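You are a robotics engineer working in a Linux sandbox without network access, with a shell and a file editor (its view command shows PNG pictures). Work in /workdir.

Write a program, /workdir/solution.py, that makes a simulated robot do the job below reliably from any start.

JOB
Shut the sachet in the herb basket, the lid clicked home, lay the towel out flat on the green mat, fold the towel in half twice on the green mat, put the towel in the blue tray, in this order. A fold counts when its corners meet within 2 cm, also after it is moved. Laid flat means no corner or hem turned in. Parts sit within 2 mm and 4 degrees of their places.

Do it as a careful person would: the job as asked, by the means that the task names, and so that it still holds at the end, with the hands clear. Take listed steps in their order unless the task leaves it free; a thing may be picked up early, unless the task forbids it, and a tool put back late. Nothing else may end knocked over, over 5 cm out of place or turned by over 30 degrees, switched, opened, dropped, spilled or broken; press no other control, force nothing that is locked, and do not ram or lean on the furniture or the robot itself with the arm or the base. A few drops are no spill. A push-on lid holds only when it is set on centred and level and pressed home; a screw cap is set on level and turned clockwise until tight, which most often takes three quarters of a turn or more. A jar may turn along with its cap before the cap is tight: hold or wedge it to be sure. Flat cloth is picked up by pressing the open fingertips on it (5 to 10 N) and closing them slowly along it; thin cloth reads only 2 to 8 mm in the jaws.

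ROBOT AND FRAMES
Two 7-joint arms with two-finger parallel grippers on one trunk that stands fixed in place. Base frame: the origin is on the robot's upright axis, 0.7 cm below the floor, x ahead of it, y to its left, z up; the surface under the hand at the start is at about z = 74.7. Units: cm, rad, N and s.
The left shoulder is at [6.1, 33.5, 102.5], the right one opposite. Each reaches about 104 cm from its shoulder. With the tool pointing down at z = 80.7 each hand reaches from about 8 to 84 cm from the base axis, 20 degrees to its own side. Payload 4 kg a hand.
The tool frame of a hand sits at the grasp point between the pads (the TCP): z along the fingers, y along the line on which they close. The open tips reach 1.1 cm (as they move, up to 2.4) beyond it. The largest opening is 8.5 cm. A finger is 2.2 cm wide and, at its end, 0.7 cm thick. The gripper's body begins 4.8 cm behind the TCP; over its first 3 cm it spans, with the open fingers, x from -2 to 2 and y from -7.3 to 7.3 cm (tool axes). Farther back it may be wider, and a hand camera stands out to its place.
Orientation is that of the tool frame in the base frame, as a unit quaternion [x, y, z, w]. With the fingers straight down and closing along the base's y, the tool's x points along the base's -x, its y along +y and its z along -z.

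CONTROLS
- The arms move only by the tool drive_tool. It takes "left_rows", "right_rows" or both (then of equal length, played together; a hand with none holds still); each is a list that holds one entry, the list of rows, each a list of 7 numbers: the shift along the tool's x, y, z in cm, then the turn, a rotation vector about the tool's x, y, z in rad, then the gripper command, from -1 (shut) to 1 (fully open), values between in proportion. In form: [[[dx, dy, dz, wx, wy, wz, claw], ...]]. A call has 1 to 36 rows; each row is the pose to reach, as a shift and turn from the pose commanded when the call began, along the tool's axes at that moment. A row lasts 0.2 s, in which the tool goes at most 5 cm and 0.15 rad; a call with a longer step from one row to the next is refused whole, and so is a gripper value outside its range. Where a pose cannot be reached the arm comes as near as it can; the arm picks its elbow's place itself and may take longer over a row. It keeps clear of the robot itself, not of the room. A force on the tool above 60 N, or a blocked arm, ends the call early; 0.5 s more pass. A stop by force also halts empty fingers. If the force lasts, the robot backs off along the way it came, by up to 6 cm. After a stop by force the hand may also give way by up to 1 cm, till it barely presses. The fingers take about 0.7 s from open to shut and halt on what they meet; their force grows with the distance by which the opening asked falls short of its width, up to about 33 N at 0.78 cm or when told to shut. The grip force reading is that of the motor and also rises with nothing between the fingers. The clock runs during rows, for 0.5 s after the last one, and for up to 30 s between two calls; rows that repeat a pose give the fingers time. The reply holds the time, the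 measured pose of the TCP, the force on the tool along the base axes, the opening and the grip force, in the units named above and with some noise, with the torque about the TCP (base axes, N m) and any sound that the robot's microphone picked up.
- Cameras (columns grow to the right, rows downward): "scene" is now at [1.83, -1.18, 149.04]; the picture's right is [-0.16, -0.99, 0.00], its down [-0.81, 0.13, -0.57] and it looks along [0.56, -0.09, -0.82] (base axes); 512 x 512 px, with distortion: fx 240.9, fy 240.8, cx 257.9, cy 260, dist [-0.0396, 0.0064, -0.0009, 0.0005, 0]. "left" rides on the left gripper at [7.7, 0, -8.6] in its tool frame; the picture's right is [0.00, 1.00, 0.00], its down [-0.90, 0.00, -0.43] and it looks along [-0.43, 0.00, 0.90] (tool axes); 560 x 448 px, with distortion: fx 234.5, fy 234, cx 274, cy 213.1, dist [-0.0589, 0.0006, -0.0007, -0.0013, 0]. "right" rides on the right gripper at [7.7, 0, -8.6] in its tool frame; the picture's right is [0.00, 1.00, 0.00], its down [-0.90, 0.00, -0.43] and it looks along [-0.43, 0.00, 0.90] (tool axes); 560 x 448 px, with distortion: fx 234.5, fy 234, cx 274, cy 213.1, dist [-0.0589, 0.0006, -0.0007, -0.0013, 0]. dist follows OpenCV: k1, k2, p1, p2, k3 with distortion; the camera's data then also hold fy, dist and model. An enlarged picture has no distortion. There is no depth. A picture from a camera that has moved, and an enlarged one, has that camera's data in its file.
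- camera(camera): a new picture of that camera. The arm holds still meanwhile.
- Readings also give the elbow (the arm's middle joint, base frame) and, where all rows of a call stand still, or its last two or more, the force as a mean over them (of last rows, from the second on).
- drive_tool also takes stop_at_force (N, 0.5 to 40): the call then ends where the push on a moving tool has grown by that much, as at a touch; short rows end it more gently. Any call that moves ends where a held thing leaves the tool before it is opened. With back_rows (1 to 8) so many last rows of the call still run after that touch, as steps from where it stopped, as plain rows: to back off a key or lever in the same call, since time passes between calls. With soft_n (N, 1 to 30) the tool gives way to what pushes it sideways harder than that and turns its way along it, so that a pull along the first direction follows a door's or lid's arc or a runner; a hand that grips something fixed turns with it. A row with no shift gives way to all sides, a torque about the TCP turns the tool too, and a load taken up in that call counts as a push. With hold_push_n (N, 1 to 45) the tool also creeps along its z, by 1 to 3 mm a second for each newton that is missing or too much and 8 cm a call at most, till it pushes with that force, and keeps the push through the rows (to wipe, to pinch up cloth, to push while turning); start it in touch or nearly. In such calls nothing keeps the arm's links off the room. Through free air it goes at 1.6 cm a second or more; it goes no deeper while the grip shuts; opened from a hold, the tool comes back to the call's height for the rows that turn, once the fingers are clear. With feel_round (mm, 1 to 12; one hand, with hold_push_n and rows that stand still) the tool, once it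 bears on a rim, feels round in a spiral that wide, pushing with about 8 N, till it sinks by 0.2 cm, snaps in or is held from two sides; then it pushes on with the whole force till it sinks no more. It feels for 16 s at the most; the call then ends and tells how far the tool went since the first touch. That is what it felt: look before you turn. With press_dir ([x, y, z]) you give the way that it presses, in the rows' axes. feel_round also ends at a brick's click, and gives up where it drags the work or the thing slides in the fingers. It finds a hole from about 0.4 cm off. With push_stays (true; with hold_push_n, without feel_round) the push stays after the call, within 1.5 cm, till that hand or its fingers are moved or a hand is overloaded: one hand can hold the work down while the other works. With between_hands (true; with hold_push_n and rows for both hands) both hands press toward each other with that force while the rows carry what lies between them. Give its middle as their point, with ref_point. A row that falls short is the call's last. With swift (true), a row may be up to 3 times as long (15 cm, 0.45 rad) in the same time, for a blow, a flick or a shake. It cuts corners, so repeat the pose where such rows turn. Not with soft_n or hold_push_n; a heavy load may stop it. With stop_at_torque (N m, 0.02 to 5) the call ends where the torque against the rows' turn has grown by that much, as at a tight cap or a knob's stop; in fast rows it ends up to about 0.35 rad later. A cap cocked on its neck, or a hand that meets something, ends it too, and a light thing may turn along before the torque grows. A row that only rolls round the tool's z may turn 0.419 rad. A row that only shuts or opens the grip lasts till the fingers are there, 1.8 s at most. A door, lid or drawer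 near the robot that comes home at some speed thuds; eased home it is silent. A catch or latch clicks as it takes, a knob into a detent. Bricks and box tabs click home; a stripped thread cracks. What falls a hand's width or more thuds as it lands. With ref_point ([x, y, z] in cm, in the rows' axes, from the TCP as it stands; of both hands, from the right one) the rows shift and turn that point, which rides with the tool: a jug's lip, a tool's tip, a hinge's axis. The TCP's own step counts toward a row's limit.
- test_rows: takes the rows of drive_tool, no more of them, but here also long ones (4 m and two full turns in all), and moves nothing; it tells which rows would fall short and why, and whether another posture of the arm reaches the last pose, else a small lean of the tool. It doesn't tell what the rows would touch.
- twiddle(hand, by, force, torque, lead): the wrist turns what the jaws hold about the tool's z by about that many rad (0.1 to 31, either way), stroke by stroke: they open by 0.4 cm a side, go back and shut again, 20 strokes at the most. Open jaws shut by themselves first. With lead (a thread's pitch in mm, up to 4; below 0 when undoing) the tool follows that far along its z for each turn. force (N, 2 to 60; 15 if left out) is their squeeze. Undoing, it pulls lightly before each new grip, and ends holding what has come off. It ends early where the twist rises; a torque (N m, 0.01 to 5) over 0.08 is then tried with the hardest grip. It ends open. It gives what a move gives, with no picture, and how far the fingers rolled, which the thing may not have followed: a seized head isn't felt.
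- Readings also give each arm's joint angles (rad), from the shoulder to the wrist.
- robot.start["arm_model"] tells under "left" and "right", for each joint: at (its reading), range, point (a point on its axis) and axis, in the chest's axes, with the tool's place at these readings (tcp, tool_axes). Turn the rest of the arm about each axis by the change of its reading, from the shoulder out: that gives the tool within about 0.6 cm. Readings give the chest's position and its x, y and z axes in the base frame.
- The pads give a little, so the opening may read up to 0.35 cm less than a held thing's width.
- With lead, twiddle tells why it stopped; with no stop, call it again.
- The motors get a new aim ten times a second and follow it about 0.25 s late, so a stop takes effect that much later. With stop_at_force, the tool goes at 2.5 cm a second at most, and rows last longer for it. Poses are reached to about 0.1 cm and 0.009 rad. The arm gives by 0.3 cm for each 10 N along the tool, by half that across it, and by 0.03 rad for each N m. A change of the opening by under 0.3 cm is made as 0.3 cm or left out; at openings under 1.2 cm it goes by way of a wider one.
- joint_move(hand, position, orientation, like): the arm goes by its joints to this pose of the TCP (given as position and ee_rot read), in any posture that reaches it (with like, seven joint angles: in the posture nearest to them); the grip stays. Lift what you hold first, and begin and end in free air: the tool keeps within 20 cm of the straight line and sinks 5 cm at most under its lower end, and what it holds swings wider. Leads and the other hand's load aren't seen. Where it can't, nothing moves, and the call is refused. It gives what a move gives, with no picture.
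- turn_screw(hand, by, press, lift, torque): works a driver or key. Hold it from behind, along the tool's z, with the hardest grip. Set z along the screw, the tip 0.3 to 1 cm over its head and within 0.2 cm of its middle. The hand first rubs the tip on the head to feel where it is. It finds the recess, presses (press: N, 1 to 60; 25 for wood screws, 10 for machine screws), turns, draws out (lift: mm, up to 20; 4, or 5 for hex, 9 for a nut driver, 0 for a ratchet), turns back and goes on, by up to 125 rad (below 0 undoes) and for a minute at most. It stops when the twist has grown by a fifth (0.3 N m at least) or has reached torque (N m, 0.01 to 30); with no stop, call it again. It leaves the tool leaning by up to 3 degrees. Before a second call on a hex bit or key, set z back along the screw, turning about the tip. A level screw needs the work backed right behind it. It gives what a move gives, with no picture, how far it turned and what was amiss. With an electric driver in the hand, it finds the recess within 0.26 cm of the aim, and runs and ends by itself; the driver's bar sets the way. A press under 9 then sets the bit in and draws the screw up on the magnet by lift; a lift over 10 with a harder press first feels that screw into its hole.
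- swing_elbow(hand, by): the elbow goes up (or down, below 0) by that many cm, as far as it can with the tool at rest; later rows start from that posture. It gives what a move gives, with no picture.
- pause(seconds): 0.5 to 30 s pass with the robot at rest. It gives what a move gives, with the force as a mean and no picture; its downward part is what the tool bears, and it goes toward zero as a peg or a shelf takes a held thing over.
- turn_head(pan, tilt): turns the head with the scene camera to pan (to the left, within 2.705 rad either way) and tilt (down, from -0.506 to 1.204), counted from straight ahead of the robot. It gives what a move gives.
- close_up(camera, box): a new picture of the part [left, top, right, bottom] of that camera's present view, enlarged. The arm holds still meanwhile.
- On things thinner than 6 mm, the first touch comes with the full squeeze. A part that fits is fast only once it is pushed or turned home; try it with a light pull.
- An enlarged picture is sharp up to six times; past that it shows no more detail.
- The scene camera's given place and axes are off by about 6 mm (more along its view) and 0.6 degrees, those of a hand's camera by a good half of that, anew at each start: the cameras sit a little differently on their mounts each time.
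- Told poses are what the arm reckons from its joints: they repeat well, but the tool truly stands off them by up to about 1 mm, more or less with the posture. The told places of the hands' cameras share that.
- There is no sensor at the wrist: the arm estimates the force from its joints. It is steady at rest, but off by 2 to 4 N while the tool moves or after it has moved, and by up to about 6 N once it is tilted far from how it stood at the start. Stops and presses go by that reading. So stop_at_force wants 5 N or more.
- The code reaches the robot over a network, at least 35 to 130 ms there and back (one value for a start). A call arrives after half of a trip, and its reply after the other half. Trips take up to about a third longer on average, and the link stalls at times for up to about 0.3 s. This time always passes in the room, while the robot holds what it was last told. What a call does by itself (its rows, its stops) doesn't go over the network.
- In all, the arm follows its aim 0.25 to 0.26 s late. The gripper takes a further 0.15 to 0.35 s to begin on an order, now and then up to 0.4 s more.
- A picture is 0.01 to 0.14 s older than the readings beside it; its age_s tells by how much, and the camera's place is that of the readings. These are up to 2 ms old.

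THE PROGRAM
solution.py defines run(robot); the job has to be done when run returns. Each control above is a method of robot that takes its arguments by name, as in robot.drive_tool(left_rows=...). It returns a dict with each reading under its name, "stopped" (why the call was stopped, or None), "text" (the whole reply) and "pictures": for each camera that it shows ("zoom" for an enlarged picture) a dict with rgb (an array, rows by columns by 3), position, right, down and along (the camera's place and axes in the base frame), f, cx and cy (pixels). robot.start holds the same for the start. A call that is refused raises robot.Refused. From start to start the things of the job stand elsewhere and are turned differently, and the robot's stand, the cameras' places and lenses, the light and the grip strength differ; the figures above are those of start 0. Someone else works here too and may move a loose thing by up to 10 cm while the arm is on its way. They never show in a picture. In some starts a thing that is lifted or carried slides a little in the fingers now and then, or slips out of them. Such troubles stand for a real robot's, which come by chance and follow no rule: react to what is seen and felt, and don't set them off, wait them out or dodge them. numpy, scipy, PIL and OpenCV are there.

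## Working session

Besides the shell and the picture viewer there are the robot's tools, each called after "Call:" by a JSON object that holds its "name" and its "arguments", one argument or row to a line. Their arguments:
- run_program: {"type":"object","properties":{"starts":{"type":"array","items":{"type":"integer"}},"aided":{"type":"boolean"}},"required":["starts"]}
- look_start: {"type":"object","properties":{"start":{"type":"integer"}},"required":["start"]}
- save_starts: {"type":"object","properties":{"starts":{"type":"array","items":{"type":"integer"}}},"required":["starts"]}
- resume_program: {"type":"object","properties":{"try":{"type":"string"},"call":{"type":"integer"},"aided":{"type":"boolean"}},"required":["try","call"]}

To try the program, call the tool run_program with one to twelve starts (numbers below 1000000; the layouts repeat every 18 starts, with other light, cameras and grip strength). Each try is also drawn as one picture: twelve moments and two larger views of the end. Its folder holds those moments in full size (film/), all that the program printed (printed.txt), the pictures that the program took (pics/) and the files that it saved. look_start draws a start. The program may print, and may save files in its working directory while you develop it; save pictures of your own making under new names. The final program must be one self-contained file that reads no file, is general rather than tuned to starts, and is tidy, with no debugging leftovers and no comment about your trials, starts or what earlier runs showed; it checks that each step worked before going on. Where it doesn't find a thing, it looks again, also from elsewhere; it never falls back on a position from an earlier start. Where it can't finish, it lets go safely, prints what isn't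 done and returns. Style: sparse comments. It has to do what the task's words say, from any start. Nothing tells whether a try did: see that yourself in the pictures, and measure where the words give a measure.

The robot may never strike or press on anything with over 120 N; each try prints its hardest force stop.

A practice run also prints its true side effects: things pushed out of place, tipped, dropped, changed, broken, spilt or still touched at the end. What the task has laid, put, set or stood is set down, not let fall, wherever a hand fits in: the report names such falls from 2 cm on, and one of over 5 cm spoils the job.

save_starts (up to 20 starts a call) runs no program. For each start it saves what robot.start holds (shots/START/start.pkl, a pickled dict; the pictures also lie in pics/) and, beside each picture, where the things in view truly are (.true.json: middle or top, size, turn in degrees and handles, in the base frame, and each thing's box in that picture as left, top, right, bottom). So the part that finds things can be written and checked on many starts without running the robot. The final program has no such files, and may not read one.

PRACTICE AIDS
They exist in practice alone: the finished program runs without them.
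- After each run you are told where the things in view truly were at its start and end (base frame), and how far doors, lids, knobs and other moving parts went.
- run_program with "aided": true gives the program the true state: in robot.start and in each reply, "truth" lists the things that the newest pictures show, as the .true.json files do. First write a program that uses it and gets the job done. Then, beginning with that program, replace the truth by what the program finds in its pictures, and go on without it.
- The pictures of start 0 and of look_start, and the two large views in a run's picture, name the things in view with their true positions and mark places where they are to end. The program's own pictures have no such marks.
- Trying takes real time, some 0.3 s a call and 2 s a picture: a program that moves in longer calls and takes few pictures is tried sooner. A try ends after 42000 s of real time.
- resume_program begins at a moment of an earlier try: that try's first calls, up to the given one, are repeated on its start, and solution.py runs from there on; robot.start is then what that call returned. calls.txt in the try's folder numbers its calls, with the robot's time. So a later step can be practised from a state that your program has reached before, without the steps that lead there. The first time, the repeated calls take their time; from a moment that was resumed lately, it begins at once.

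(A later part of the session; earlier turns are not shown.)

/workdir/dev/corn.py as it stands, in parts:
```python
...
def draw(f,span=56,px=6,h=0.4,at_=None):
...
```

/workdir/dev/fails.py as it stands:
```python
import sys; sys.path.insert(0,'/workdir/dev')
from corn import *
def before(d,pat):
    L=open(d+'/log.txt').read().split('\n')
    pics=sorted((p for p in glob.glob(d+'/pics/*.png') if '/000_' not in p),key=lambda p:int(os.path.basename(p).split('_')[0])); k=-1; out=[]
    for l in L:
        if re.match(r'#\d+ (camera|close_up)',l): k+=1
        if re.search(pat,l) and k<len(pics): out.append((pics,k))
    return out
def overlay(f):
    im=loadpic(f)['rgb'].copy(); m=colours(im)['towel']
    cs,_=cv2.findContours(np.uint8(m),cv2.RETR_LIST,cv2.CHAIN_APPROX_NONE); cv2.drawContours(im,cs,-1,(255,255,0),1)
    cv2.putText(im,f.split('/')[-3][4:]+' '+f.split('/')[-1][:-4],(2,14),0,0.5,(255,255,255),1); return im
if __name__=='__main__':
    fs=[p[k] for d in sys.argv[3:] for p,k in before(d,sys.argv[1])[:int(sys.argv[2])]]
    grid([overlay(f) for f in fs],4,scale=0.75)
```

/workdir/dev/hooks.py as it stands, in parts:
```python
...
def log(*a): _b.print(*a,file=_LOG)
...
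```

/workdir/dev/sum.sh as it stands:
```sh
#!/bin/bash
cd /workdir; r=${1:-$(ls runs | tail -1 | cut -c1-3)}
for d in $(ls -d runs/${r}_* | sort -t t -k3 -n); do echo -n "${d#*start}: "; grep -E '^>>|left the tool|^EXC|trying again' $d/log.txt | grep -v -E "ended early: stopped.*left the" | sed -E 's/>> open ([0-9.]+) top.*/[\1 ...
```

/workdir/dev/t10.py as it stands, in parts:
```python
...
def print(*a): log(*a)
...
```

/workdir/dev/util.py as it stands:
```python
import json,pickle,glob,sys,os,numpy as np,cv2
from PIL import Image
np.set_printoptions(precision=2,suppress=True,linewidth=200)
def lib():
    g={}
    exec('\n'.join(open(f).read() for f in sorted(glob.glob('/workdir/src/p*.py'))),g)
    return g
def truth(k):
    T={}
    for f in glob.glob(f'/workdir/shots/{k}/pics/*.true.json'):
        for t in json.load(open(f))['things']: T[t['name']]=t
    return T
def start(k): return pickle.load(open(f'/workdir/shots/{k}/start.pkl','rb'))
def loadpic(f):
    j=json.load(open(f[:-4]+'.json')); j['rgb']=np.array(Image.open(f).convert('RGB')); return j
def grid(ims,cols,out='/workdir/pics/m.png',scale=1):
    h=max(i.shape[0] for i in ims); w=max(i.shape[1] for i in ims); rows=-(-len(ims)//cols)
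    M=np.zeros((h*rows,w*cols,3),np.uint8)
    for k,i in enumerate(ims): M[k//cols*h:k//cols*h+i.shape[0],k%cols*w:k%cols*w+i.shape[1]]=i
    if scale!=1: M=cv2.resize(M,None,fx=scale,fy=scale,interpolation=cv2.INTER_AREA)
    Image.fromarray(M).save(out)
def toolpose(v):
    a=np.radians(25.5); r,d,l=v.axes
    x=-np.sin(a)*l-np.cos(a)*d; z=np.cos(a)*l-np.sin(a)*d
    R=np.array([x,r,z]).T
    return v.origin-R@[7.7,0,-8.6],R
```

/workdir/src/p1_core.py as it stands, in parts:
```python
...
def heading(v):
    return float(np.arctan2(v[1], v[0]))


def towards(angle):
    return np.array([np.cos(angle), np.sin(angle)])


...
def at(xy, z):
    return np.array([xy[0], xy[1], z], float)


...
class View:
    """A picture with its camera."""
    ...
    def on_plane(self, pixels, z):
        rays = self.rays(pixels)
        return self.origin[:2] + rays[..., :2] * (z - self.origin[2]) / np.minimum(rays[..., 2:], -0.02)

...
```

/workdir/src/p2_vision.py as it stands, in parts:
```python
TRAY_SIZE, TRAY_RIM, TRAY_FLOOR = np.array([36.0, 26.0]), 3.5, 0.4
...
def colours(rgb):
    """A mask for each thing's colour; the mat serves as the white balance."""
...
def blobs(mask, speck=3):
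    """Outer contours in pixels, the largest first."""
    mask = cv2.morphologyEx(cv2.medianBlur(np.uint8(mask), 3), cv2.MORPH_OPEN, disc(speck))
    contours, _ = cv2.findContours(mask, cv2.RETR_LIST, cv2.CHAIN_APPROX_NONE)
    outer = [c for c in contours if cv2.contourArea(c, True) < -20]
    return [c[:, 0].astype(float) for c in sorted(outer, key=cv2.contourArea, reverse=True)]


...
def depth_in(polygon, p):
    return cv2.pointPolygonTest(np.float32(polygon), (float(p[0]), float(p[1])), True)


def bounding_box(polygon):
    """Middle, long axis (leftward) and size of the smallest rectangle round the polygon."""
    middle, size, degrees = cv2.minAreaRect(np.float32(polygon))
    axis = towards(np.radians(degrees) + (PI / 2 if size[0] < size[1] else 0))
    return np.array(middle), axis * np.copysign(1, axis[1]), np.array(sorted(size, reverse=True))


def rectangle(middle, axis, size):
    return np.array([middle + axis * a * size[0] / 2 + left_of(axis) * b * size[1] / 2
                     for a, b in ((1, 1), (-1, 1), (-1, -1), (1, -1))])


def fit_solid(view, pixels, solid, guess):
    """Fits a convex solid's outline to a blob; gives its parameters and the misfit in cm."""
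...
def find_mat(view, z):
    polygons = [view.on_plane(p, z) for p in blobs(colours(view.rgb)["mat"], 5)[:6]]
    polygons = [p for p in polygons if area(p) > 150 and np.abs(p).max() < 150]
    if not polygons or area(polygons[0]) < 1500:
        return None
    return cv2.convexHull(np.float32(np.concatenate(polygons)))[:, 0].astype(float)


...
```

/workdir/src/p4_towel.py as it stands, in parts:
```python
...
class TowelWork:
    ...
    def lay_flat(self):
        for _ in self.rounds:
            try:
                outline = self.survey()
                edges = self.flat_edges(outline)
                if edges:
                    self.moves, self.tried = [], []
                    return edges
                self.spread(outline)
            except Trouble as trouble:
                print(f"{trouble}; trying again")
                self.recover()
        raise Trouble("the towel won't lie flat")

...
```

Call:
{"name": "run_program", "arguments": {
  "starts": [60,61,62,63,64,65,66,67,68,69,70,71],
  "aided": true
}}

```text
start 60: the program ran to its end; ended at 720 s after 355 calls; force stops 0; side effects: none; picture: runs/068_start60/film.png
truly, at the start (base frame, cm): herb sachet middle [46.9, -44.9, 75.0], turned 143.0 degrees; basket lid middle [53.3, -49.4, 74.8], turned 143.0 degrees; towel middle [44.7, 14.6, 75.2], its own corners [[56.0, 16.6, 73.3], [50.7, 7.1, 73.3], [49.8, 9.5, 76.4], [41.0, 28.4, 73.3]], 27% lying open; green mat top [67.0, -8.7, 73.0], turned -84.0 degrees; return tray top [54.8, -34.6, 73.4], turned 143.0 degrees; herb basket middle [40.8, -40.6, 75.6], turned 143.0 degrees; blue tray middle [54.8, -34.6, 74.8], turned 143.0 degrees
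truly, at the end (base frame, cm): basket lid middle [41.0, -40.7, 78.4], turned 141.0 degrees; towel middle [58.7, -33.3, 74.6], its own corners [[48.1, -36.3, 73.7], [47.9, -37.8, 74.1], [47.3, -37.2, 74.4], [47.9, -37.4, 75.4]], 26% lying open; green mat top [67.0, -8.7, 73.0], turned -84.0 degrees; return tray top [54.9, -34.6, 73.4], turned 143.0 degrees; herb basket middle [41.0, -40.7, 75.6], turned 143.0 degrees; blue tray middle [54.9, -34.6, 74.8], turned 143.0 degrees

start 61: the program ran to its end; ended at 1479 s after 702 calls; force stops 0; side effects: none; picture: runs/068_start61/film.png
truly, at the start (base frame, cm): herb sachet middle [67.3, -38.3, 75.5], turned -97.0 degrees; basket lid middle [68.0, -30.5, 75.3], turned -97.0 degrees; towel middle [52.1, 21.5, 75.7], its own corners [[63.2, 23.1, 73.8], [58.0, 14.1, 73.8], [57.4, 16.6, 78.4], [47.1, 34.4, 73.8]], 26% lying open; green mat top [67.0, -8.7, 73.5], turned -85.0 degrees; return tray top [54.4, -36.5, 73.9], turned -97.0 degrees; blue tray middle [54.4, -36.5, 75.3], turned -97.0 degrees; herb basket middle [66.6, -45.7, 76.1], turned -97.0 degrees
truly, at the end (base frame, cm): basket lid middle [67.0, -45.6, 78.9], turned -91.0 degrees; towel middle [51.8, -33.9, 75.1], its own corners [[58.6, -42.7, 76.7], [60.0, -42.7, 75.2], [59.9, -41.8, 74.8], [59.2, -42.4, 74.2]], 26% lying open; green mat top [67.0, -8.7, 73.5], turned -85.0 degrees; return tray top [54.4, -36.5, 73.9], turned -97.0 degrees; blue tray middle [54.4, -36.5, 75.3], turned -97.0 degrees; herb basket middle [67.0, -45.6, 76.1], turned -96.0 degrees

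start 62: the program ran to its end; ended at 1061 s after 507 calls; force stops 0; side effects: none; picture: runs/068_start62/film.png
truly, at the start (base frame, cm): herb sachet middle [67.6, -42.3, 76.1], turned -80.0 degrees; basket lid middle [66.0, -34.7, 75.8], turned -80.0 degrees; towel middle [49.1, 15.5, 76.2], its own corners [[60.3, 15.7, 74.8], [55.6, 8.0, 74.4], [52.5, 8.4, 76.8], [45.9, 29.6, 74.4]], 27% lying open; green mat top [67.6, -14.5, 74.1], turned -80.0 degrees; return tray top [54.8, -44.3, 74.5], turned -80.0 degrees; blue tray middle [54.8, -44.3, 75.8], turned -80.0 degrees; herb basket middle [69.2, -49.5, 76.7], turned -80.0 degrees
truly, at the end (base frame, cm): basket lid middle [69.5, -49.7, 79.4], turned -79.0 degrees; towel middle [51.1, -40.8, 75.7], its own corners [[40.4, -36.3, 75.2], [41.6, -35.8, 74.8], [40.6, -36.0, 76.5], [40.2, -35.7, 75.9]], 26% lying open; green mat top [67.6, -14.5, 74.1], turned -80.0 degrees; return tray top [54.8, -44.4, 74.5], turned -80.0 degrees; blue tray middle [54.8, -44.4, 75.8], turned -80.0 degrees

start 63: the program ran to its end; ended at 781 s after 373 calls; force stops 0; side effects: none; picture: runs/068_start63/film.png
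truly, at the start (base frame, cm): herb sachet middle [56.3, -37.8, 75.4], turned -93.0 degrees; basket lid middle [56.5, -30.0, 75.1], turned -93.0 degrees; towel middle [41.2, 14.7, 75.6], its own corners [[52.4, 13.2, 73.7], [46.4, 6.3, 73.7], [44.7, 8.3, 75.9], [40.6, 27.6, 73.7]], 26% lying open; green mat top [62.9, -10.9, 73.4], turned -93.0 degrees; return tray top [43.3, -36.7, 73.8], turned -93.0 degrees; herb basket middle [56.0, -45.2, 76.0], turned -93.0 degrees; blue tray middle [43.3, -36.7, 75.1], turned -93.0 degrees
truly, at the end (base frame, cm): basket lid middle [56.0, -44.9, 78.7], turned -86.0 degrees; towel middle [38.8, -34.8, 75.0], its own corners [[47.8, -41.8, 74.1], [48.7, -40.8, 74.3], [48.6, -41.4, 74.9], [48.0, -41.8, 75.8]], 26% lying open; green mat top [62.9, -10.9, 73.4], turned -93.0 degrees; return tray top [43.4, -36.9, 73.8], turned -93.0 degrees; blue tray middle [43.4, -36.9, 75.1], turned -93.0 degrees; herb basket middle [56.0, -44.9, 76.0], turned -92.0 degrees

start 64: the program ran to its end; ended at 939 s after 467 calls; force stops 0; side effects: none; picture: runs/068_start64/film.png
truly, at the start (base frame, cm): herb sachet middle [68.1, -17.1, 75.2], turned -79.0 degrees; basket lid middle [66.4, -9.5, 75.0], turned -79.0 degrees; towel middle [49.7, 31.7, 75.4], its own corners [[61.1, 35.8, 73.5], [57.0, 25.4, 73.5], [54.9, 27.5, 75.2], [44.2, 45.5, 73.5]], 26% lying open; green mat top [67.7, 10.6, 73.2], turned -79.0 degrees; return tray top [55.3, -19.4, 73.6], turned -79.0 degrees; knurled nut middle [78.2, -62.3, 82.3], turned -79.0 degrees; pump head middle [79.0, -66.4, 80.0], turned -79.0 degrees; knurled nut middle [80.3, -68.8, 82.3], turned -79.0 degrees
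truly, at the end (base frame, cm): basket lid middle [70.2, -24.4, 78.6], turned -78.0 degrees; towel middle [51.2, -18.5, 74.9], its own corners [[61.5, -22.9, 73.9], [62.4, -22.0, 74.3], [62.4, -22.2, 74.9], [62.3, -22.0, 75.6]], 26% lying open; green mat top [67.7, 10.6, 73.2], turned -79.0 degrees; return tray top [55.3, -19.4, 73.6], turned -79.0 degrees

start 65: the program ran to its end; ended at 602 s after 298 calls; force stops 0; side effects: none; picture: runs/068_start65/film.png
truly, at the start (base frame, cm): herb sachet middle [51.7, -45.1, 75.7], turned -167.0 degrees; basket lid middle [59.3, -43.2, 75.4], turned -167.0 degrees; towel middle [46.3, 14.5, 75.9], its own corners [[56.4, 17.2, 75.8], [52.5, 8.0, 73.9], [53.3, 10.6, 74.8], [37.1, 27.1, 74.0]], 24% lying open; green mat top [61.7, -6.3, 73.7], turned -86.0 degrees; return tray top [49.1, -32.3, 74.1], turned -167.0 degrees; blue tray middle [49.1, -32.3, 75.4], turned -167.0 degrees; herb basket middle [44.5, -46.9, 76.3], turned -167.0 degrees
truly, at the end (base frame, cm): basket lid middle [44.6, -46.9, 79.0], turned -167.0 degrees; towel middle [50.1, -27.9, 75.3], its own corners [[45.3, -38.2, 74.6], [46.9, -38.9, 74.7], [46.5, -38.7, 75.2], [45.8, -39.0, 75.8]], 27% lying open; green mat top [61.7, -6.3, 73.7], turned -86.0 degrees; return tray top [49.1, -32.3, 74.1], turned -167.0 degrees; herb basket middle [44.6, -46.9, 76.3], turned -167.0 degrees; blue tray middle [49.1, -32.3, 75.4], turned -167.0 degrees

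start 66: the program ran to its end; ended at 840 s after 401 calls; force stops 0; side effects: none; picture: runs/068_start66/film.png
truly, at the start (base frame, cm): herb sachet middle [56.0, -35.4, 76.4], turned -88.0 degrees; basket lid middle [55.5, -27.6, 76.2], turned -88.0 degrees; towel middle [43.5, 17.4, 76.6], its own corners [[55.0, 16.8, 74.7], [48.9, 9.2, 74.7], [47.0, 11.0, 76.8], [42.7, 30.1, 74.7]], 27% lying open; green mat top [60.1, -7.9, 74.4], turned -88.0 degrees; return tray top [43.0, -35.5, 74.8], turned -88.0 degrees; blue tray middle [43.0, -35.5, 76.2], turned -88.0 degrees; herb basket middle [56.5, -42.7, 77.0], turned -88.0 degrees
truly, at the end (base frame, cm): basket lid middle [56.7, -42.8, 79.8], turned -88.0 degrees; towel middle [39.1, -33.9, 76.1], its own corners [[48.2, -40.4, 75.1], [49.2, -39.5, 75.5], [49.1, -39.8, 76.0], [48.7, -40.2, 76.6]], 26% lying open; green mat top [60.1, -7.9, 74.4], turned -88.0 degrees; return tray top [43.0, -35.5, 74.8], turned -88.0 degrees; blue tray middle [43.0, -35.5, 76.2], turned -88.0 degrees; herb basket middle [56.7, -42.8, 77.0], turned -88.0 degrees

start 67: the program ran to its end; ended at 1355 s after 649 calls; force stops 1, the hardest at 60 N; side effects: none; picture: runs/068_start67/film.png
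truly, at the start (base frame, cm): herb sachet middle [68.4, -33.6, 76.6], turned -80.0 degrees; basket lid middle [66.8, -26.0, 76.4], turned -80.0 degrees; towel middle [50.2, 15.4, 76.7], its own corners [[62.0, 16.5, 74.9], [57.1, 8.3, 74.9], [53.9, 9.2, 76.2], [47.0, 27.8, 74.9]], 28% lying open; green mat top [68.5, -5.8, 74.6], turned -80.0 degrees; return tray top [55.6, -35.6, 75.0], turned -80.0 degrees; blue tray middle [55.6, -35.6, 76.4], turned -80.0 degrees
truly, at the end (base frame, cm): basket lid middle [80.1, 34.5, 80.0], turned -22.0 degrees; towel middle [62.3, 12.0, 76.3], its own corners [[62.8, -12.3, 75.1], [46.9, 11.7, 74.9], [69.8, 35.0, 75.6], [50.2, 17.8, 79.2]], 55% lying open; green mat top [68.5, -5.8, 74.6], turned -80.0 degrees; return tray top [62.3, 32.4, 75.0], turned -52.0 degrees; blue tray middle [62.3, 32.4, 76.4], turned -52.0 degrees

start 68: the program ran to its end; ended at 1355 s after 649 calls; force stops 0; side effects: none; picture: runs/068_start68/film.png
truly, at the start (base frame, cm): herb sachet middle [60.2, -30.2, 75.5], turned -85.0 degrees; basket lid middle [59.3, -22.4, 75.3], turned -85.0 degrees; towel middle [38.9, 26.6, 75.8], its own corners [[48.9, 31.5, 77.0], [45.5, 20.4, 73.8], [45.3, 23.4, 75.3], [30.2, 37.5, 74.0]], 26% lying open; green mat top [62.9, -2.5, 73.5], turned -85.0 degrees; return tray top [47.2, -31.0, 73.9], turned -85.0 degrees; blue tray middle [47.2, -31.0, 75.3], turned -85.0 degrees; herb basket middle [61.0, -37.5, 76.1], turned -85.0 degrees
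truly, at the end (base frame, cm): basket lid middle [54.9, -53.7, 78.9], turned -90.0 degrees; towel middle [54.9, 24.4, 75.0], its own corners [[49.5, 15.3, 77.3], [58.1, 33.4, 74.0], [63.3, 17.9, 73.8], [46.4, 9.2, 74.4]], 33% lying open; green mat top [62.9, -2.5, 73.5], turned -85.0 degrees; return tray top [42.9, -42.5, 73.9], turned -97.0 degrees; blue tray middle [42.9, -42.5, 75.3], turned -97.0 degrees; herb basket middle [54.9, -53.7, 76.1], turned -93.0 degrees

start 69: the program ran to its end; ended at 701 s after 340 calls; force stops 0; side effects: none; picture: runs/068_start69/film.png
truly, at the start (base frame, cm): herb sachet middle [35.4, -50.6, 76.1], turned 122.0 degrees; basket lid middle [39.7, -57.1, 75.9], turned 122.0 degrees; towel middle [50.2, 9.6, 76.2], its own corners [[61.2, 8.2, 74.4], [55.7, 1.6, 74.4], [52.6, 2.2, 75.7], [49.3, 23.2, 74.4]], 27% lying open; green mat top [62.4, -17.6, 74.1], turned -92.0 degrees; return tray top [46.6, -44.0, 74.5], turned 122.0 degrees; blue tray middle [46.6, -44.0, 75.9], turned 122.0 degrees; herb basket middle [31.3, -44.4, 76.7], turned 122.0 degrees
truly, at the end (base frame, cm): basket lid middle [31.4, -44.5, 79.5], turned 122.0 degrees; towel middle [50.7, -44.1, 75.8], its own corners [[38.6, -44.4, 75.9], [39.6, -43.8, 76.9], [39.3, -43.8, 74.8], [39.2, -45.3, 75.1]], 26% lying open; green mat top [62.4, -17.6, 74.1], turned -92.0 degrees; return tray top [46.6, -44.0, 74.5], turned 122.0 degrees; herb basket middle [31.4, -44.5, 76.7], turned 122.0 degrees; blue tray middle [46.6, -44.0, 75.9], turned 122.0 degrees

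start 70: the program ran to its end; ended at 774 s after 369 calls; force stops 0; side effects: none; picture: runs/068_start70/film.png
truly, at the start (base frame, cm): herb sachet middle [72.4, -42.7, 75.1], turned -99.0 degrees; basket lid middle [73.4, -34.9, 74.8], turned -99.0 degrees; towel middle [41.6, 22.2, 75.3], its own corners [[52.9, 23.0, 73.9], [48.4, 14.9, 73.4], [45.6, 15.9, 75.0], [39.1, 34.5, 73.7]], 26% lying open; green mat top [68.4, -7.0, 73.1], turned -81.0 degrees; return tray top [59.6, -40.4, 73.5], turned -99.0 degrees; blue tray middle [59.6, -40.4, 74.8], turned -99.0 degrees
truly, at the end (base frame, cm): basket lid middle [71.8, -50.2, 78.4], turned -99.0 degrees; towel middle [56.4, -37.8, 74.7], its own corners [[65.5, -45.6, 74.7], [65.3, -45.2, 76.0], [64.4, -45.4, 73.8], [65.4, -44.5, 74.0]], 26% lying open; green mat top [68.4, -7.0, 73.1], turned -81.0 degrees; return tray top [59.6, -40.4, 73.5], turned -99.0 degrees; blue tray middle [59.6, -40.4, 74.8], turned -99.0 degrees

start 71: the program ran to its end; ended at 1087 s after 510 calls; force stops 0; side effects: none; picture: runs/068_start71/film.png
truly, at the start (base frame, cm): herb sachet middle [58.0, -36.5, 75.1], turned -94.0 degrees; basket lid middle [58.3, -28.7, 74.9], turned -94.0 degrees; towel middle [49.4, 24.0, 75.3], its own corners [[59.6, 21.3, 73.4], [54.1, 15.3, 73.4], [52.5, 17.2, 76.6], [48.8, 38.1, 73.4]], 27% lying open; green mat top [65.0, -9.7, 73.1], turned -94.0 degrees; return tray top [45.0, -35.3, 73.5], turned -94.0 degrees; blue tray middle [45.0, -35.3, 74.9], turned -94.0 degrees; herb basket middle [57.6, -43.9, 75.7], turned -94.0 degrees
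truly, at the end (base frame, cm): basket lid middle [57.8, -44.0, 78.5], turned -94.0 degrees; towel middle [41.4, -32.8, 74.7], its own corners [[49.8, -40.3, 73.8], [50.9, -39.6, 73.9], [51.0, -39.6, 74.5], [50.5, -39.4, 75.6]], 26% lying open; green mat top [65.0, -9.7, 73.1], turned -94.0 degrees; return tray top [45.0, -35.3, 73.5], turned -94.0 degrees; blue tray middle [45.0, -35.3, 74.9], turned -94.0 degrees; herb basket middle [57.8, -44.0, 75.7], turned -94.0 degrees
```

```bash
cd /workdir && dev/sum.sh 068 | sed -E 's/F1 \([^]]*\]/F1/g; s/F2 (\([^)]*\))* max ([0-9.]+) top[^]]*\]/F2:\2/g; s/T (\([^)]*\))* max ([0-9.]+) top[^]]*\]/T:\2/g; s/J (\([^)]*\))* /J/g; s/; trying again//g; s/the towel //g' | cut -c1-1500; python3 dev/corr.py 068
```

```text
60: ||| [0.27] l0+4.4 [0.33] l2+4.7 [0.4] l1+3.7 [0.46] l3 [0.65] l3 r1 [0.67] l2 r1 [1.0] o 0.56 0.44 F1 o 0.76 F2:1.0 J1.0 J0.9 o 1.64 T:1.1 ||| T:1.1 [0.26] l2+19.2 [0.21] l3+14.2 [0.24] l0+11.3 [0.25] l3+15.5 [0.27] l2 [0.49] l2 r0 [0.67] l3 r0 [1.0] o 0.48 0.64 F1 o 0.88 F2:0.7 J0.7 J0.6 o 1.56 T:1.5 
61: ||| [0.26] l0+3.3 [0.42] l0 r2 EMPTY [0.58] l0 [0.49] l0 r2 [0.51] l2+9.4 [0.28] l3 [0.28] l0+15.0 [0.36] l3+8.2 [0.42] l2 [0.41] l0 [0.37] l0 r2+3.6 [0.55] l0 [0.51] l0 r2 [0.57] l0 [0.51] l0 r2 [0.56] l0 [0.53] l0 r2 [0.61] l0 [0.39] l0 r2 [0.57] l0 [0.42] l0 r2 [0.56] MOVED [0.56] l0 [0.44] l0 r2 [0.59] l1 [0.52] l1 r3 [0.72] l1 r2 [0.99] o 0.48 0.44 F1 o 0.84 F2:1.0 J1.0 J0.8 o 1.6 T:1.5 ||| T:1.5 [0.26] l2+23.7 [0.22] l2 [0.42] l2 r0+5.0 [0.42] l1+10.9 [0.41] l3+10.0 [0.42] l1 [0.4] l2+6.6 [0.36] l2+5.8 [0.41] l0+3.0 [0.37] l0 r2+7.6 [0.69] l0 r3 [1.0] o 0.44 0.6 F1 o 0.76 F2:1.1 J1.1 J0.8 o 1.64 T:1.6 
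62: ||| [0.27] l2+9.6 [0.4] l0+2.5 [0.41] l0 r2 [0.45] l0 [0.4] l0 r2 [0.41] l3 [0.31] l1+8.5 [0.44] l3+9.8 [0.43] l0 [0.45] l2+4.8 [0.39] l0 [0.39] l0 r2+2.9 [0.58] l1 r2 [0.9] l0 r3 [1.0] o 0.43 0.43 F1 o 0.67 F2:1.4 J1.4 J1.3 o 1.27 T:1.9 ||| T:1.9 [0.26] r0 [0.28] l1+6.3 [0.37] l2 [0.43] l2 r0 [0.56] l1 SLIP [0.2] l2+3.6 [0.47] l2 [0.5] l2 r0 [0.69] l2 r1 [1.0] o 0.43 0.41 F1 o 0.77 F2:0.6 J0.6 J0.3 o 1.44 T:1.4 
63: ||| [0.26] l2+9.5 [0.38] l0 [0.45] l2 [0.43] l2 r0 SLIP [0.67] l2 [0.39] l2 r0 [0.67] l2 r1 [0.99] o 0.44 0.48 F1 o 0.85 F2:0.9 J0.9 J0.6 o 1.53 T:1.4 ||| T:1.4 [0.26] l1+23.7 EMPTY [0.26] l0+14.1 EMPTY [0.26] l1+23.8 EMPTY [0.26] r3 [0.26] l1+12.7 [0.34] l2 [0.41] l2 r0+9.7 [0.76] l3 r0 [1.0] o 0.44 0.65 F1 o 0.71 F2:0.9 J0.9 J0.7 o 1.5 T:1.3 
64: ||| [0.26] l3 [0.43] l3 r1+7.2 [0.37] l1 [0.49] l1 r3 [0.56] l0 r3+2.7 [0.87] l0 r3+2.4 [0.93] l1 r2 [1.0] o 0.48 0.32 F1 o 0.79 F2:1.1 J1.1 J1.0 o 1.68 T:1.5 ||| T:1.5 [0.27] l2+23.7 [0.28] l3 [0.37] l0 [0.35] l2+2.2 [0.4] l2 r0 [0.55] l2 [0.51] l2 r0 [0.62] l3+4.7 r0 [0.83] l2 r1+3.1 [0.78] l3+2.0 r0+3.1 [0.84] l2 r1+3.0 [0.96] l3 r0 [1.0] o 0.43 0.36 F1 o 0.84 F2:0.9 J0.9 J0.8 o 1.51 T:1.3 
65: ||| [0.24] l3 [0.37] l3 r1+10.4 [0.82] l2 r1 [0.99] o 0.59 0.4 F1 o 0.81 F2:0.8 J0.8 J0.7 o 1.4 T:1.2 ||| T:1.2 [0.26] l1+18.7 [0.36] l0+3.4 [0.42] l2+7.5 [0.33] l3 [0.57] l3 r1 [0.67] l3 r0 [1.0] o 0.53 0.47 F1 o 0.71 F2:1.4 J1.4 J1.4 o 1.4 T:1.7 
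66: ||| [0.27] l2+9.3 [0.37] l1+4.3 [0.44] l3 [0.48] l3+3.8 r1 [0.47] l3+4.4 r1 [0.57] l2 [0.49] l2 r0+9.8 [0.64] l3 r1+9.3 [0.71] l2 r1 [1.0] o 0.59 0.59 F1 o 0.65 F2:1.3 J1.3 J1.1 o 1.4 T:1.6 ||| T:1.6 [0.26] a move ended early: out of reach [0.26] l1+23.6 [0.25] l3 [0.42] MOVED [0.42] l0+14.2 [0.38] l2 [0.51] l2 r0 [0.68] l3 r0 [1.0] o 0.41 0.68 F1 o 0.65 F2:0.9 J0.9 J1.0 o 1.32 T:1.3 
67: ||| [0.28] l2+10.0 [0.48] l0 [0.44] l0 r2 [0.5] l2 [0.5] l2 r0+3.4 [0.58] l2 r1+3.9 [0.97] l3 r0 [1.0] o 0.41 0.43 F1 o 0.67 F2:1.2 J1.2 J1.1 o 1.44 T:1.3 ||| T:1.3 [0.25] l0 EMPTY [0.25] l1+18.6 EMPTY [0.26] l1+18.7 SLIP [0.27] l2+18.6 [0.27] l0+14.6 [0.34] l0 [0.55] l0 r3 [0.91] l1 r2 a move ended early: stopped in row 3 (left hand): the force on the tool passed its limit at 60 N (the readings are from after the stop); the commanded pose is now the measured one [0.91] l0 r3 [0.58] l3 [0.49] l3 r1 [0.56] l3 r0 [0.93] l2 r1 [0.93] l3 r0 EMPTY [0.92] l2 r1 EMPTY [0.92] l3 r0 [0.5] l1 [0.37] l1 r3 [0.39] l1 [0.46] l1 r3 [0.46] l1 [0.6] l1 r3+5.0 [0.5] l1 [0.57] l1 r3 [0.6] l1 r2 [0.91] l0 r3 [0.93] l1 r2 [0.46] MOVED [0.46] l2 [0.36] l2 r0 won't lie flat won't lie flat won't lie flat won't lie flat 
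68: ||| [0.26] l3 [0.43] l1 [0.42] l2 [0.45] l2 r0 [0.66] l2 r1 [1.0] o 0.49 0.43 F1 o 0.69 F2:1.1 J1.1 J1.0 o 1.49 T:1.1 ||| T:1.1 [0.26] l1+18.9 EMPTY [0.26] l3 EMPTY [0.26] l1+19.0 EMPTY [0.26] l1+19.0 EMPTY [0.26] l1+19.0 SLIP [0.27] l2+19.1 EMPTY [0.27] l2+19.1 EMPTY [0.27] l3 EMPTY [0.27] r2+23.4 [0.24] l2 a move ended early: out of reach [0.18] l1+6.9 [0.45] l2+7.8 [0.46] l1 [0.55] l3+8.3 [0.49] l1 [0.41] l1 r3 [0.54] l0+2.4 r3 [0.96] l1 r2 [1.0] o 0.43 0.56 F1 o 0.63 F2:1.5 the mat and the tray are not to be seen T:1.5 the mat and the tray are not to be seen T:1.5 the mat and the tray are not to be seen T:1.5 [0.27] l0+19.6 [0.28] l3 [0.45] l3 r1+13.3 [0.6] l3 r1+5.9 [0.66] l2 [0.4] l0 [0.44] l2+5.4 [0.31] l1+3.1 [0.59] l3+4.8 r1 [0.56] l3 [0.44] l1+10.0 won't lie flat won't lie flat won't lie flat 
69: ||| [0.27] l2+9.6 [0.38] l0 [0.39] l2 [0.42] l2 r0 [0.6] l2 [0.49] l2 r0 [0.69] l2 r1+3.0 [0.98] l3 r0 [1.0] o 0.44 0.56 F1 o 0.68 F2:1.4 J1.4 J1.3 o 1.32 T:1.5 ||| T:1.5 [0.26] l1+18.6 [0.44] l0 [0.41] l0 r2 [0.65] l1 r2 [0.98] o 0.68 0.52 F1 o 0.68 F2:1.4 J1.4 J1.3 o 1.32 T:1.6 
70: ||| [0.26] l2+9.9 [0.43] l0 [0.43] l0 r2 [0.76] l0 r3 [1.0] o 0.56 0.4 F1 o 0.72 F2:1.0 J1.0 J0.6 o 1.31 T:1.4 ||| T:1.4 [0.26] l3+23.7 EMPTY [0.26] l3+23.8 EMPTY [0.26] a move ended early: out of reach [0.26] r1 [0.27] l3+19.8 [0.29] l2 [0.39] l1 r3 [0.47] l1 [0.36] l1 r3 [0.64] l1+2.6 r2 [0.96] l0 r3 [0.99] o 0.56 0.43 F1 o 0.72 F2:1.1 J1.1 J1.1 o 1.44 T:1.3 
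71: ||| [0.27] l2+9.0 [0.44] l0 [0.52] l0 r2 [0.47] l0 r3 EMPTY [0.47] l2+9.3 [0.42] l2+10.0 r0 [0.58] l0+10.7 [0.35] l3 EMPTY [0.27] l2 [0.38] l0+6.7 [0.35] l2+6.2 [0.39] l1 [0.45] l1 r3 [0.62] l0 r3 [1.0] o 0.48 0.52 F1 o 0.88 F2:1.0 J1.0 J0.5 o 1.44 T:1.8 ||| T:1.8 [0.26] l3+23.5 [0.26] l1+13.8 [0.35] l3 [0.41] l1+6.9 [0.44] l1 r3 [0.58] l2 [0.42] l2 r0 [0.66] l3 r0 [0.98] l2 r1 [1.0] o 0.4 0.36 F1 o 0.64 F2:1.3 J1.3 J1.3 o 1.36 T:1.4 
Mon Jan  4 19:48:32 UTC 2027
068_start60  L(-0.5  1.2) R( 1.1 -0.2) | S( 0.4 -0.1) D( 0.0  1.0) top( 0.2 -0.8) 1.0 | S( 0.0  0.0) D( 0.1  1.1) top(-0.1 -0.3) 1.1
068_start60  L(-0.4  1.5) R( 0.5 -0.0) | S( 0.5  0.1) D(-0.6  0.4) top( 0.6 -0.2) 0.7 | S( 0.7  1.3) D(-0.6  0.2) top( 0.5  1.0) 1.5
068_start61  L(-0.3  1.2) R( 0.3  0.3) | S( 0.0  0.2) D(-0.2  1.0) top( 0.9 -0.3) 1.0 | S( 0.4  1.3) D( 0.2  0.3) top( 0.6  0.9) 1.5
068_start61  L( 0.4  1.1) R( 0.3  0.3) | S(-0.1  0.2) D(-0.1  1.1) top(-0.1 -0.8) 1.1 | S( 0.7  0.6) D( 0.2  1.4) top(-0.4 -0.6) 1.6
068_start62  L(-1.5  1.0) R( 0.4  0.3) | S( 0.0  0.4) D(-1.0  0.9) top( 1.4  0.2) 1.4 | S(-1.2  0.9) D(-1.5  0.6) top( 0.3  0.8) 1.9
068_start62  L(-0.1  1.4) R( 1.0  0.5) | S(-0.0  0.5) D(-0.4  0.4) top( 0.4  0.1) 0.6 | S( 0.2  1.3) D(-0.4  0.3) top(-0.0  1.0) 1.4
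068_start63  L( 0.3  1.5) R( 1.0  0.8) | S( 0.4  0.8) D(-0.5  0.2) top( 0.6  0.3) 0.9 | S( 0.6  1.3) D( 0.2  0.6) top( 0.0  0.8) 1.4
068_start63  L(-0.3  1.1) R( 0.3  0.1) | S( 0.5  0.0) D(-0.2  0.8) top( 0.5 -0.2) 0.9 | S( 1.1  0.8) D( 0.5  0.6) top( 0.0  0.2) 1.3
068_start64  L( 0.4  1.4) R( 1.0  0.2) | S( 1.1  0.2) D(-0.1  0.0) top( 0.2  0.3) 1.1 | S( 1.3  0.8) D( 0.0  0.2) top( 0.2  0.8) 1.5
068_start64  L(-0.6  1.9) R( 0.9  0.2) | S( 0.5  0.4) D(-0.7 -0.1) top( 0.9  0.2) 0.9 | S( 0.7  1.0) D(-0.2  0.1) top( 0.7  0.9) 1.3
068_start65  L(-0.5  1.5) R( 1.4  0.2) | S( 0.3  0.1) D(-0.4  0.4) top( 0.1 -0.7) 0.8 | S( 0.1  1.0) D( 0.0  0.6) top(-0.8  0.3) 1.2
068_start65  L( 0.1  2.5) R( 1.1  0.4) | S( 1.1  0.4) D( 0.7  0.1) top(-0.1 -0.3) 1.4 | S( 1.4  1.0) D( 0.8 -0.1) top( 0.3  0.9) 1.7
068_start66  L(-0.3  1.2) R( 1.0  0.5) | S( 0.9  0.4) D(-0.2  0.8) top( 0.3  0.5) 1.3 | S( 1.5  0.6) D(-0.1  0.4) top( 0.7  0.6) 1.6
068_start66  L(-0.3  1.0) R( 0.6 -0.3) | S( 0.6 -0.3) D( 0.0  0.8) top( 0.4 -0.7) 0.9 | S( 0.9  1.0) D( 0.4  0.4) top( 0.2  0.5) 1.3
068_start67  L(-0.6  1.3) R( 0.7  0.6) | S(-0.0  0.6) D(-0.9  0.8) top( 0.9  0.3) 1.2 | S(-0.0  1.3) D(-1.2  0.0) top( 0.8  0.7) 1.3
068_start68  L( 0.2  1.1) R( 1.2  0.4) | S(-0.0  0.4) D( 0.2  1.1) top( 0.1 -0.2) 1.1 | S(-0.1  0.8) D( 0.1  0.5) top( 0.1  0.6) 1.1
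068_start68  L(-0.7  1.2) R( 0.2  0.5) | S( 0.0  0.5) D(-0.8  1.2) top( 1.3 -0.3) 1.5 | S( 0.0  0.5) D(-0.8  1.2) top( 1.3 -0.3) 1.5
068_start69  L(-1.0  1.9) R( 1.0  1.1) | S( 0.6  1.0) D(-1.1 -0.1) top( 1.2  0.8) 1.4 | S( 0.5  1.0) D(-0.9  0.0) top( 1.1  1.0) 1.5
068_start69  L(-0.4  0.8) R( 1.2  0.1) | S( 0.6  0.1) D( 0.1  1.4) top( 0.0 -0.8) 1.4 | S( 1.2  1.0) D(-0.1  1.1) top( 0.2 -0.2) 1.6
068_start70  L( 0.9  1.3) R( 0.3  0.4) | S( 0.1  0.4) D( 0.0  0.8) top(-0.0 -0.6) 1.0 | S( 0.5  1.3) D( 0.3  0.7) top(-0.2  0.5) 1.4
068_start70  L(-0.7  1.3) R( 0.8  0.4) | S( 0.8  0.3) D(-0.3  0.7) top( 0.2  0.2) 1.1 | S( 1.0  0.9) D(-0.3  0.2) top( 0.3  0.9) 1.3
068_start71  L( 0.8  1.3) R( 0.2  0.4) | S( 0.0  0.4) D( 0.2  1.0) top(-0.1 -0.2) 1.0 | S( 0.4  1.2) D( 0.8  1.3) top(-0.9 -0.0) 1.8
068_start71  L(-0.8  1.5) R( 0.3  0.5) | S( 0.4  0.5) D(-0.7  0.5) top( 1.2  0.6) 1.3 | S( 0.8  1.0) D(-0.2  0.5) top( 1.0  0.6) 1.4
```

```bash
cd /workdir && cat > /tmp/s.py <<'EOF'
import sys; sys.path.insert(0,'/workdir/dev')
from corn import *
def pic_before(d,pat,nth=0,back=0):
    pics=sorted((p for p in glob.glob(d+'/pics/*.png') if '/000_' not in p),key=lambda p:int(os.path.basename(p).split('_')[0]))
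    n=-1;k=0
    for l in open(d+'/log.txt'):
        if re.match(r'#\d+ (camera|close_up)',l): n+=1
        if pat in l:
            if k==nth: return pics[n-back]
            k+=1
fs=[pic_before('runs/068_start68','not to be seen',0,3),pic_before('runs/068_start68','not to be seen',0,0),pic_before('runs/068_start67','l:c2+18.6'),pic_before('runs/068_start68','l:c1+19.0')]
print(fs)
grid([cv2.resize(loadpic(f)['rgb'],(400,380)) for f in fs],4)
for f in fs[:2]:
    v=View(loadpic(f)); z=73.5; mat=find_mat(v,z); masks=colours(v.rgb)
    for pixels in blobs(ndimage.binary_closing(masks["tray"] | masks["teal"]))[:2]:
        m,a,s=bounding_box(v.on_plane(pixels,z+3.5)); print(m,s,depth_in(mat,m),fit_solid(v,pixels,lambda x:np.array([at(p, z + h) for p in rectangle(x[:2], towards(x[2]), TRAY_SIZE) for h in (0.3, TRAY_RIM)]),np.array([*m,heading(a)])))
EOF
python3 /tmp/s.py; grep -A7 'l:c2+18.6' runs/068_start67/log.txt | cut -c1-130; grep -h 'tray err' runs/068_start68/log.txt
```

```text
['runs/068_start68/pics/494_scene.png', 'runs/068_start68/pics/500_scene.png', 'runs/068_start67/pics/292_left.png', 'runs/068_start68/pics/241_left.png']
[ 42.18 -42.73] [37.24 27.03] -2.999772643047458 (array([ 42.79, -43.42,   3.02]), np.float64(0.5036258183619156))
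[ 59.89 -69.59] [8.96 5.48] -16.141302619513276 (array([ 81.53, -74.97,   2.53]), np.float64(19.536277430818885))
[ 41.62 -42.76] [37.14 26.92] -3.0604314156834236 (array([ 42.36, -43.43,   3.02]), np.float64(0.6173359945176725))
[ 59.28 -69.28] [5.87 3.25] -15.753047699688473 (array([ 77.24, -80.26,  90.33]), np.float64(19.81407321130718))
>> take l:c2+18.6
#258 t=504.7 | L [57.91, 35.13, 79.6] F[-0.5, -1.6, -0.5] o=4.15 g=0.1
#259 t=506.6 | L [58.0, 35.21, 78.25] F[-0.1, -2.0, 3.2] o=4.2 g=0.7 stopped in row 6 (left hand): FORCE
#260 t=508.7 | L [58.5, 34.36, 78.42] F[-0.3, 1.3, 2.4] o=1.61 g=6.0
#261 t=514.3 | L [58.52, 34.37, 78.37] F[-0.04, -0.15, 2.08] o=1.08 g=34.6
#262 t=516.4 | L [57.75, 33.55, 101.82] F[0.2, -0.8, -5.5] o=1.27 g=34.8
#263 t=520.4 | L [58.89, -6.48, 128.24] F[1.2, -1.4, -3.7] o=1.37 g=34.7
#264 t=521.3 | L [58.94, -7.15, 127.83] F[-0.5, -0.8, -3.5] o=1.32 g=34.5
tray err [-0.16  0.2 ] [-0.02  0.04]
```

View /workdir/pics/m.png

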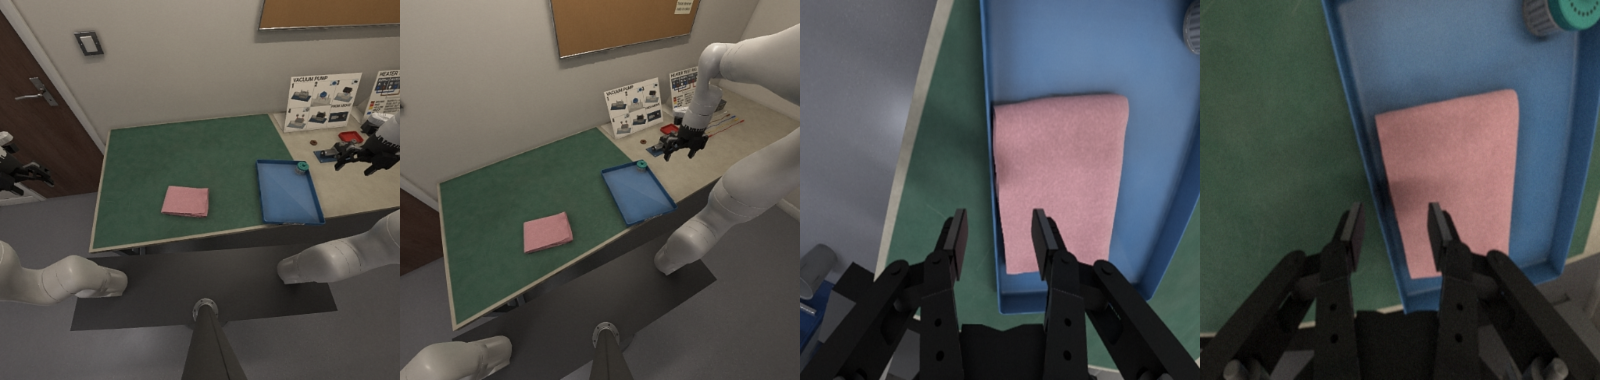

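```bash
cd /workdir && cat dev/seq.py; cat > /tmp/s.py <<'EOF'
import sys; sys.path.insert(0,'/workdir/dev')
from corn import *
def pics_before(d,pat):
    pics=sorted((p for p in glob.glob(d+'/pics/*.png') if '/000_' not in p),key=lambda p:int(os.path.basename(p).split('_')[0]))
    n=-1;o=[]
    for l in open(d+'/log.txt'):
        if re.match(r'#\d+ (camera|close_up)',l): n+=1
        if pat in l: o.append(pics[n])
    return o
f=pics_before('runs/068_start61','>> open')
grid([draw(x,60,4) for x in f[10:28]],6)
EOF
python3 /tmp/s.py
```

```text
import sys; sys.path.insert(0,'/workdir/dev')
from fails import *
# seq.py cols px first last runs...
ims=[]
for d in sys.argv[5:]:
    L=[l for l in open(d+'/log.txt') if l.startswith(('>> open','>> take')) or 'trying again' in l]
    lab=[]
    for l in L:
        if l.startswith('>> open'): lab.append(l.split()[2])
        elif lab: lab[-1]+=' '+(l[8:].strip().replace(':c','') if l[0]=='>' else 'X')
    for (p,k),t in list(zip(before(d,'^>> open'),lab))[int(sys.argv[3]):int(sys.argv[4])]:
        im=draw(p[k],60,float(sys.argv[2])); cv2.putText(im,t,(2,im.shape[0]-5),0,0.45,(255,255,255),1); ims.append(im)
grid(ims,int(sys.argv[1]))
```

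View /workdir/pics/m.png

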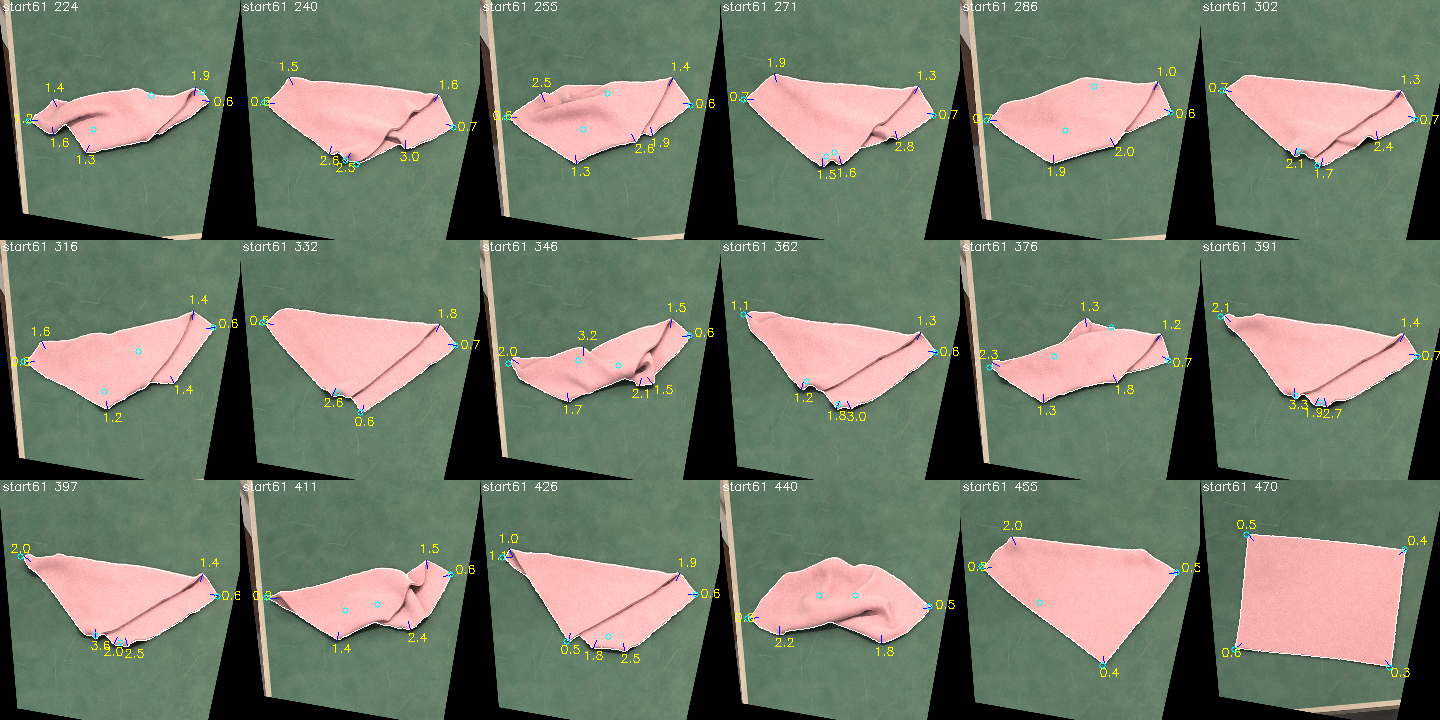

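```bash
cd /workdir && cat > dev/cyc.py <<'EOF'
import glob,re,sys,numpy as np,collections
S=collections.defaultdict(list); N=[]
for f in sorted(sum((glob.glob(f'runs/{r}_*/log.txt') for r in sys.argv[1:]),[])):
    seq=[]; first=True
    for l in open(f):
        if l.startswith('>> take'): seq.append([(int(c),float(d)) for c,d in re.findall(r'c(\d)\+([\d.]+)',l)])
        if l.startswith('K '):
            if first: N.append(len(seq)); first=False
            for i in range(len(seq)-1):
                a,b=seq[i:i+2]
                if len(a)==2 and abs(a[0][0]-a[1][0])==2:
                    if len(b)==2: S['edge next'].append(len(seq)-i-1)
                    else: S[('same' if b[0][0]%2==a[0][0]%2 else 'other')+(' true' if b[0][1]<3 else ' false')].append(len(seq)-i-1)
            seq=[]
for k,v in S.items(): print(k,len(v),np.mean(v).round(1),np.median(v),sorted(v))
print(np.mean(N).round(1),sorted(N))
EOF
python3 dev/cyc.py 04? 05[0-3] 064 068
```

```text
edge next 120 1.9 1.0 [1, 1, 1, 1, 1, 1, 1, 1, 1, 1, 1, 1, 1, 1, 1, 1, 1, 1, 1, 1, 1, 1, 1, 1, 1, 1, 1, 1, 1, 1, 1, 1, 1, 1, 1, 1, 1, 1, 1, 1, 1, 1, 1, 1, 1, 1, 1, 1, 1, 1, 1, 1, 1, 1, 1, 1, 1, 1, 1, 1, 1, 1, 1, 1, 1, 1, 1, 1, 1, 1, 1, 1, 1, 1, 1, 2, 2, 2, 2, 2, 2, 2, 2, 2, 2, 2, 2, 2, 2, 2, 2, 2, 2, 2, 2, 2, 2, 2, 2, 2, 2, 2, 3, 3, 3, 3, 3, 3, 4, 4, 5, 5, 5, 6, 6, 7, 7, 8, 11, 11]
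other true 25 4.6 4.0 [3, 3, 3, 3, 3, 3, 3, 3, 3, 4, 4, 4, 4, 4, 4, 5, 5, 5, 6, 6, 6, 7, 8, 8, 9]
same true 44 6.9 5.0 [3, 3, 3, 3, 3, 3, 3, 3, 3, 4, 4, 4, 4, 4, 4, 4, 4, 5, 5, 5, 5, 5, 5, 5, 6, 6, 6, 6, 7, 7, 7, 7, 9, 9, 11, 11, 11, 12, 13, 13, 14, 15, 15, 24]
other false 2 7.5 7.5 [7, 8]
same false 12 7.4 7.5 [2, 4, 4, 4, 6, 7, 8, 8, 8, 8, 8, 22]
7.1 [3, 3, 3, 3, 3, 3, 3, 4, 4, 4, 4, 4, 4, 4, 4, 4, 4, 4, 4, 4, 4, 4, 4, 4, 4, 4, 4, 4, 5, 5, 5, 5, 5, 5, 5, 5, 5, 5, 5, 5, 5, 5, 6, 6, 6, 6, 6, 6, 6, 6, 7, 7, 7, 7, 7, 7, 7, 7, 7, 7, 7, 7, 7, 8, 8, 8, 8, 8, 8, 8, 8, 8, 8, 9, 9, 9, 9, 9, 10, 10, 10, 10, 10, 11, 11, 11, 11, 11, 11, 14, 14, 15, 16, 16, 16, 17, 26]
```

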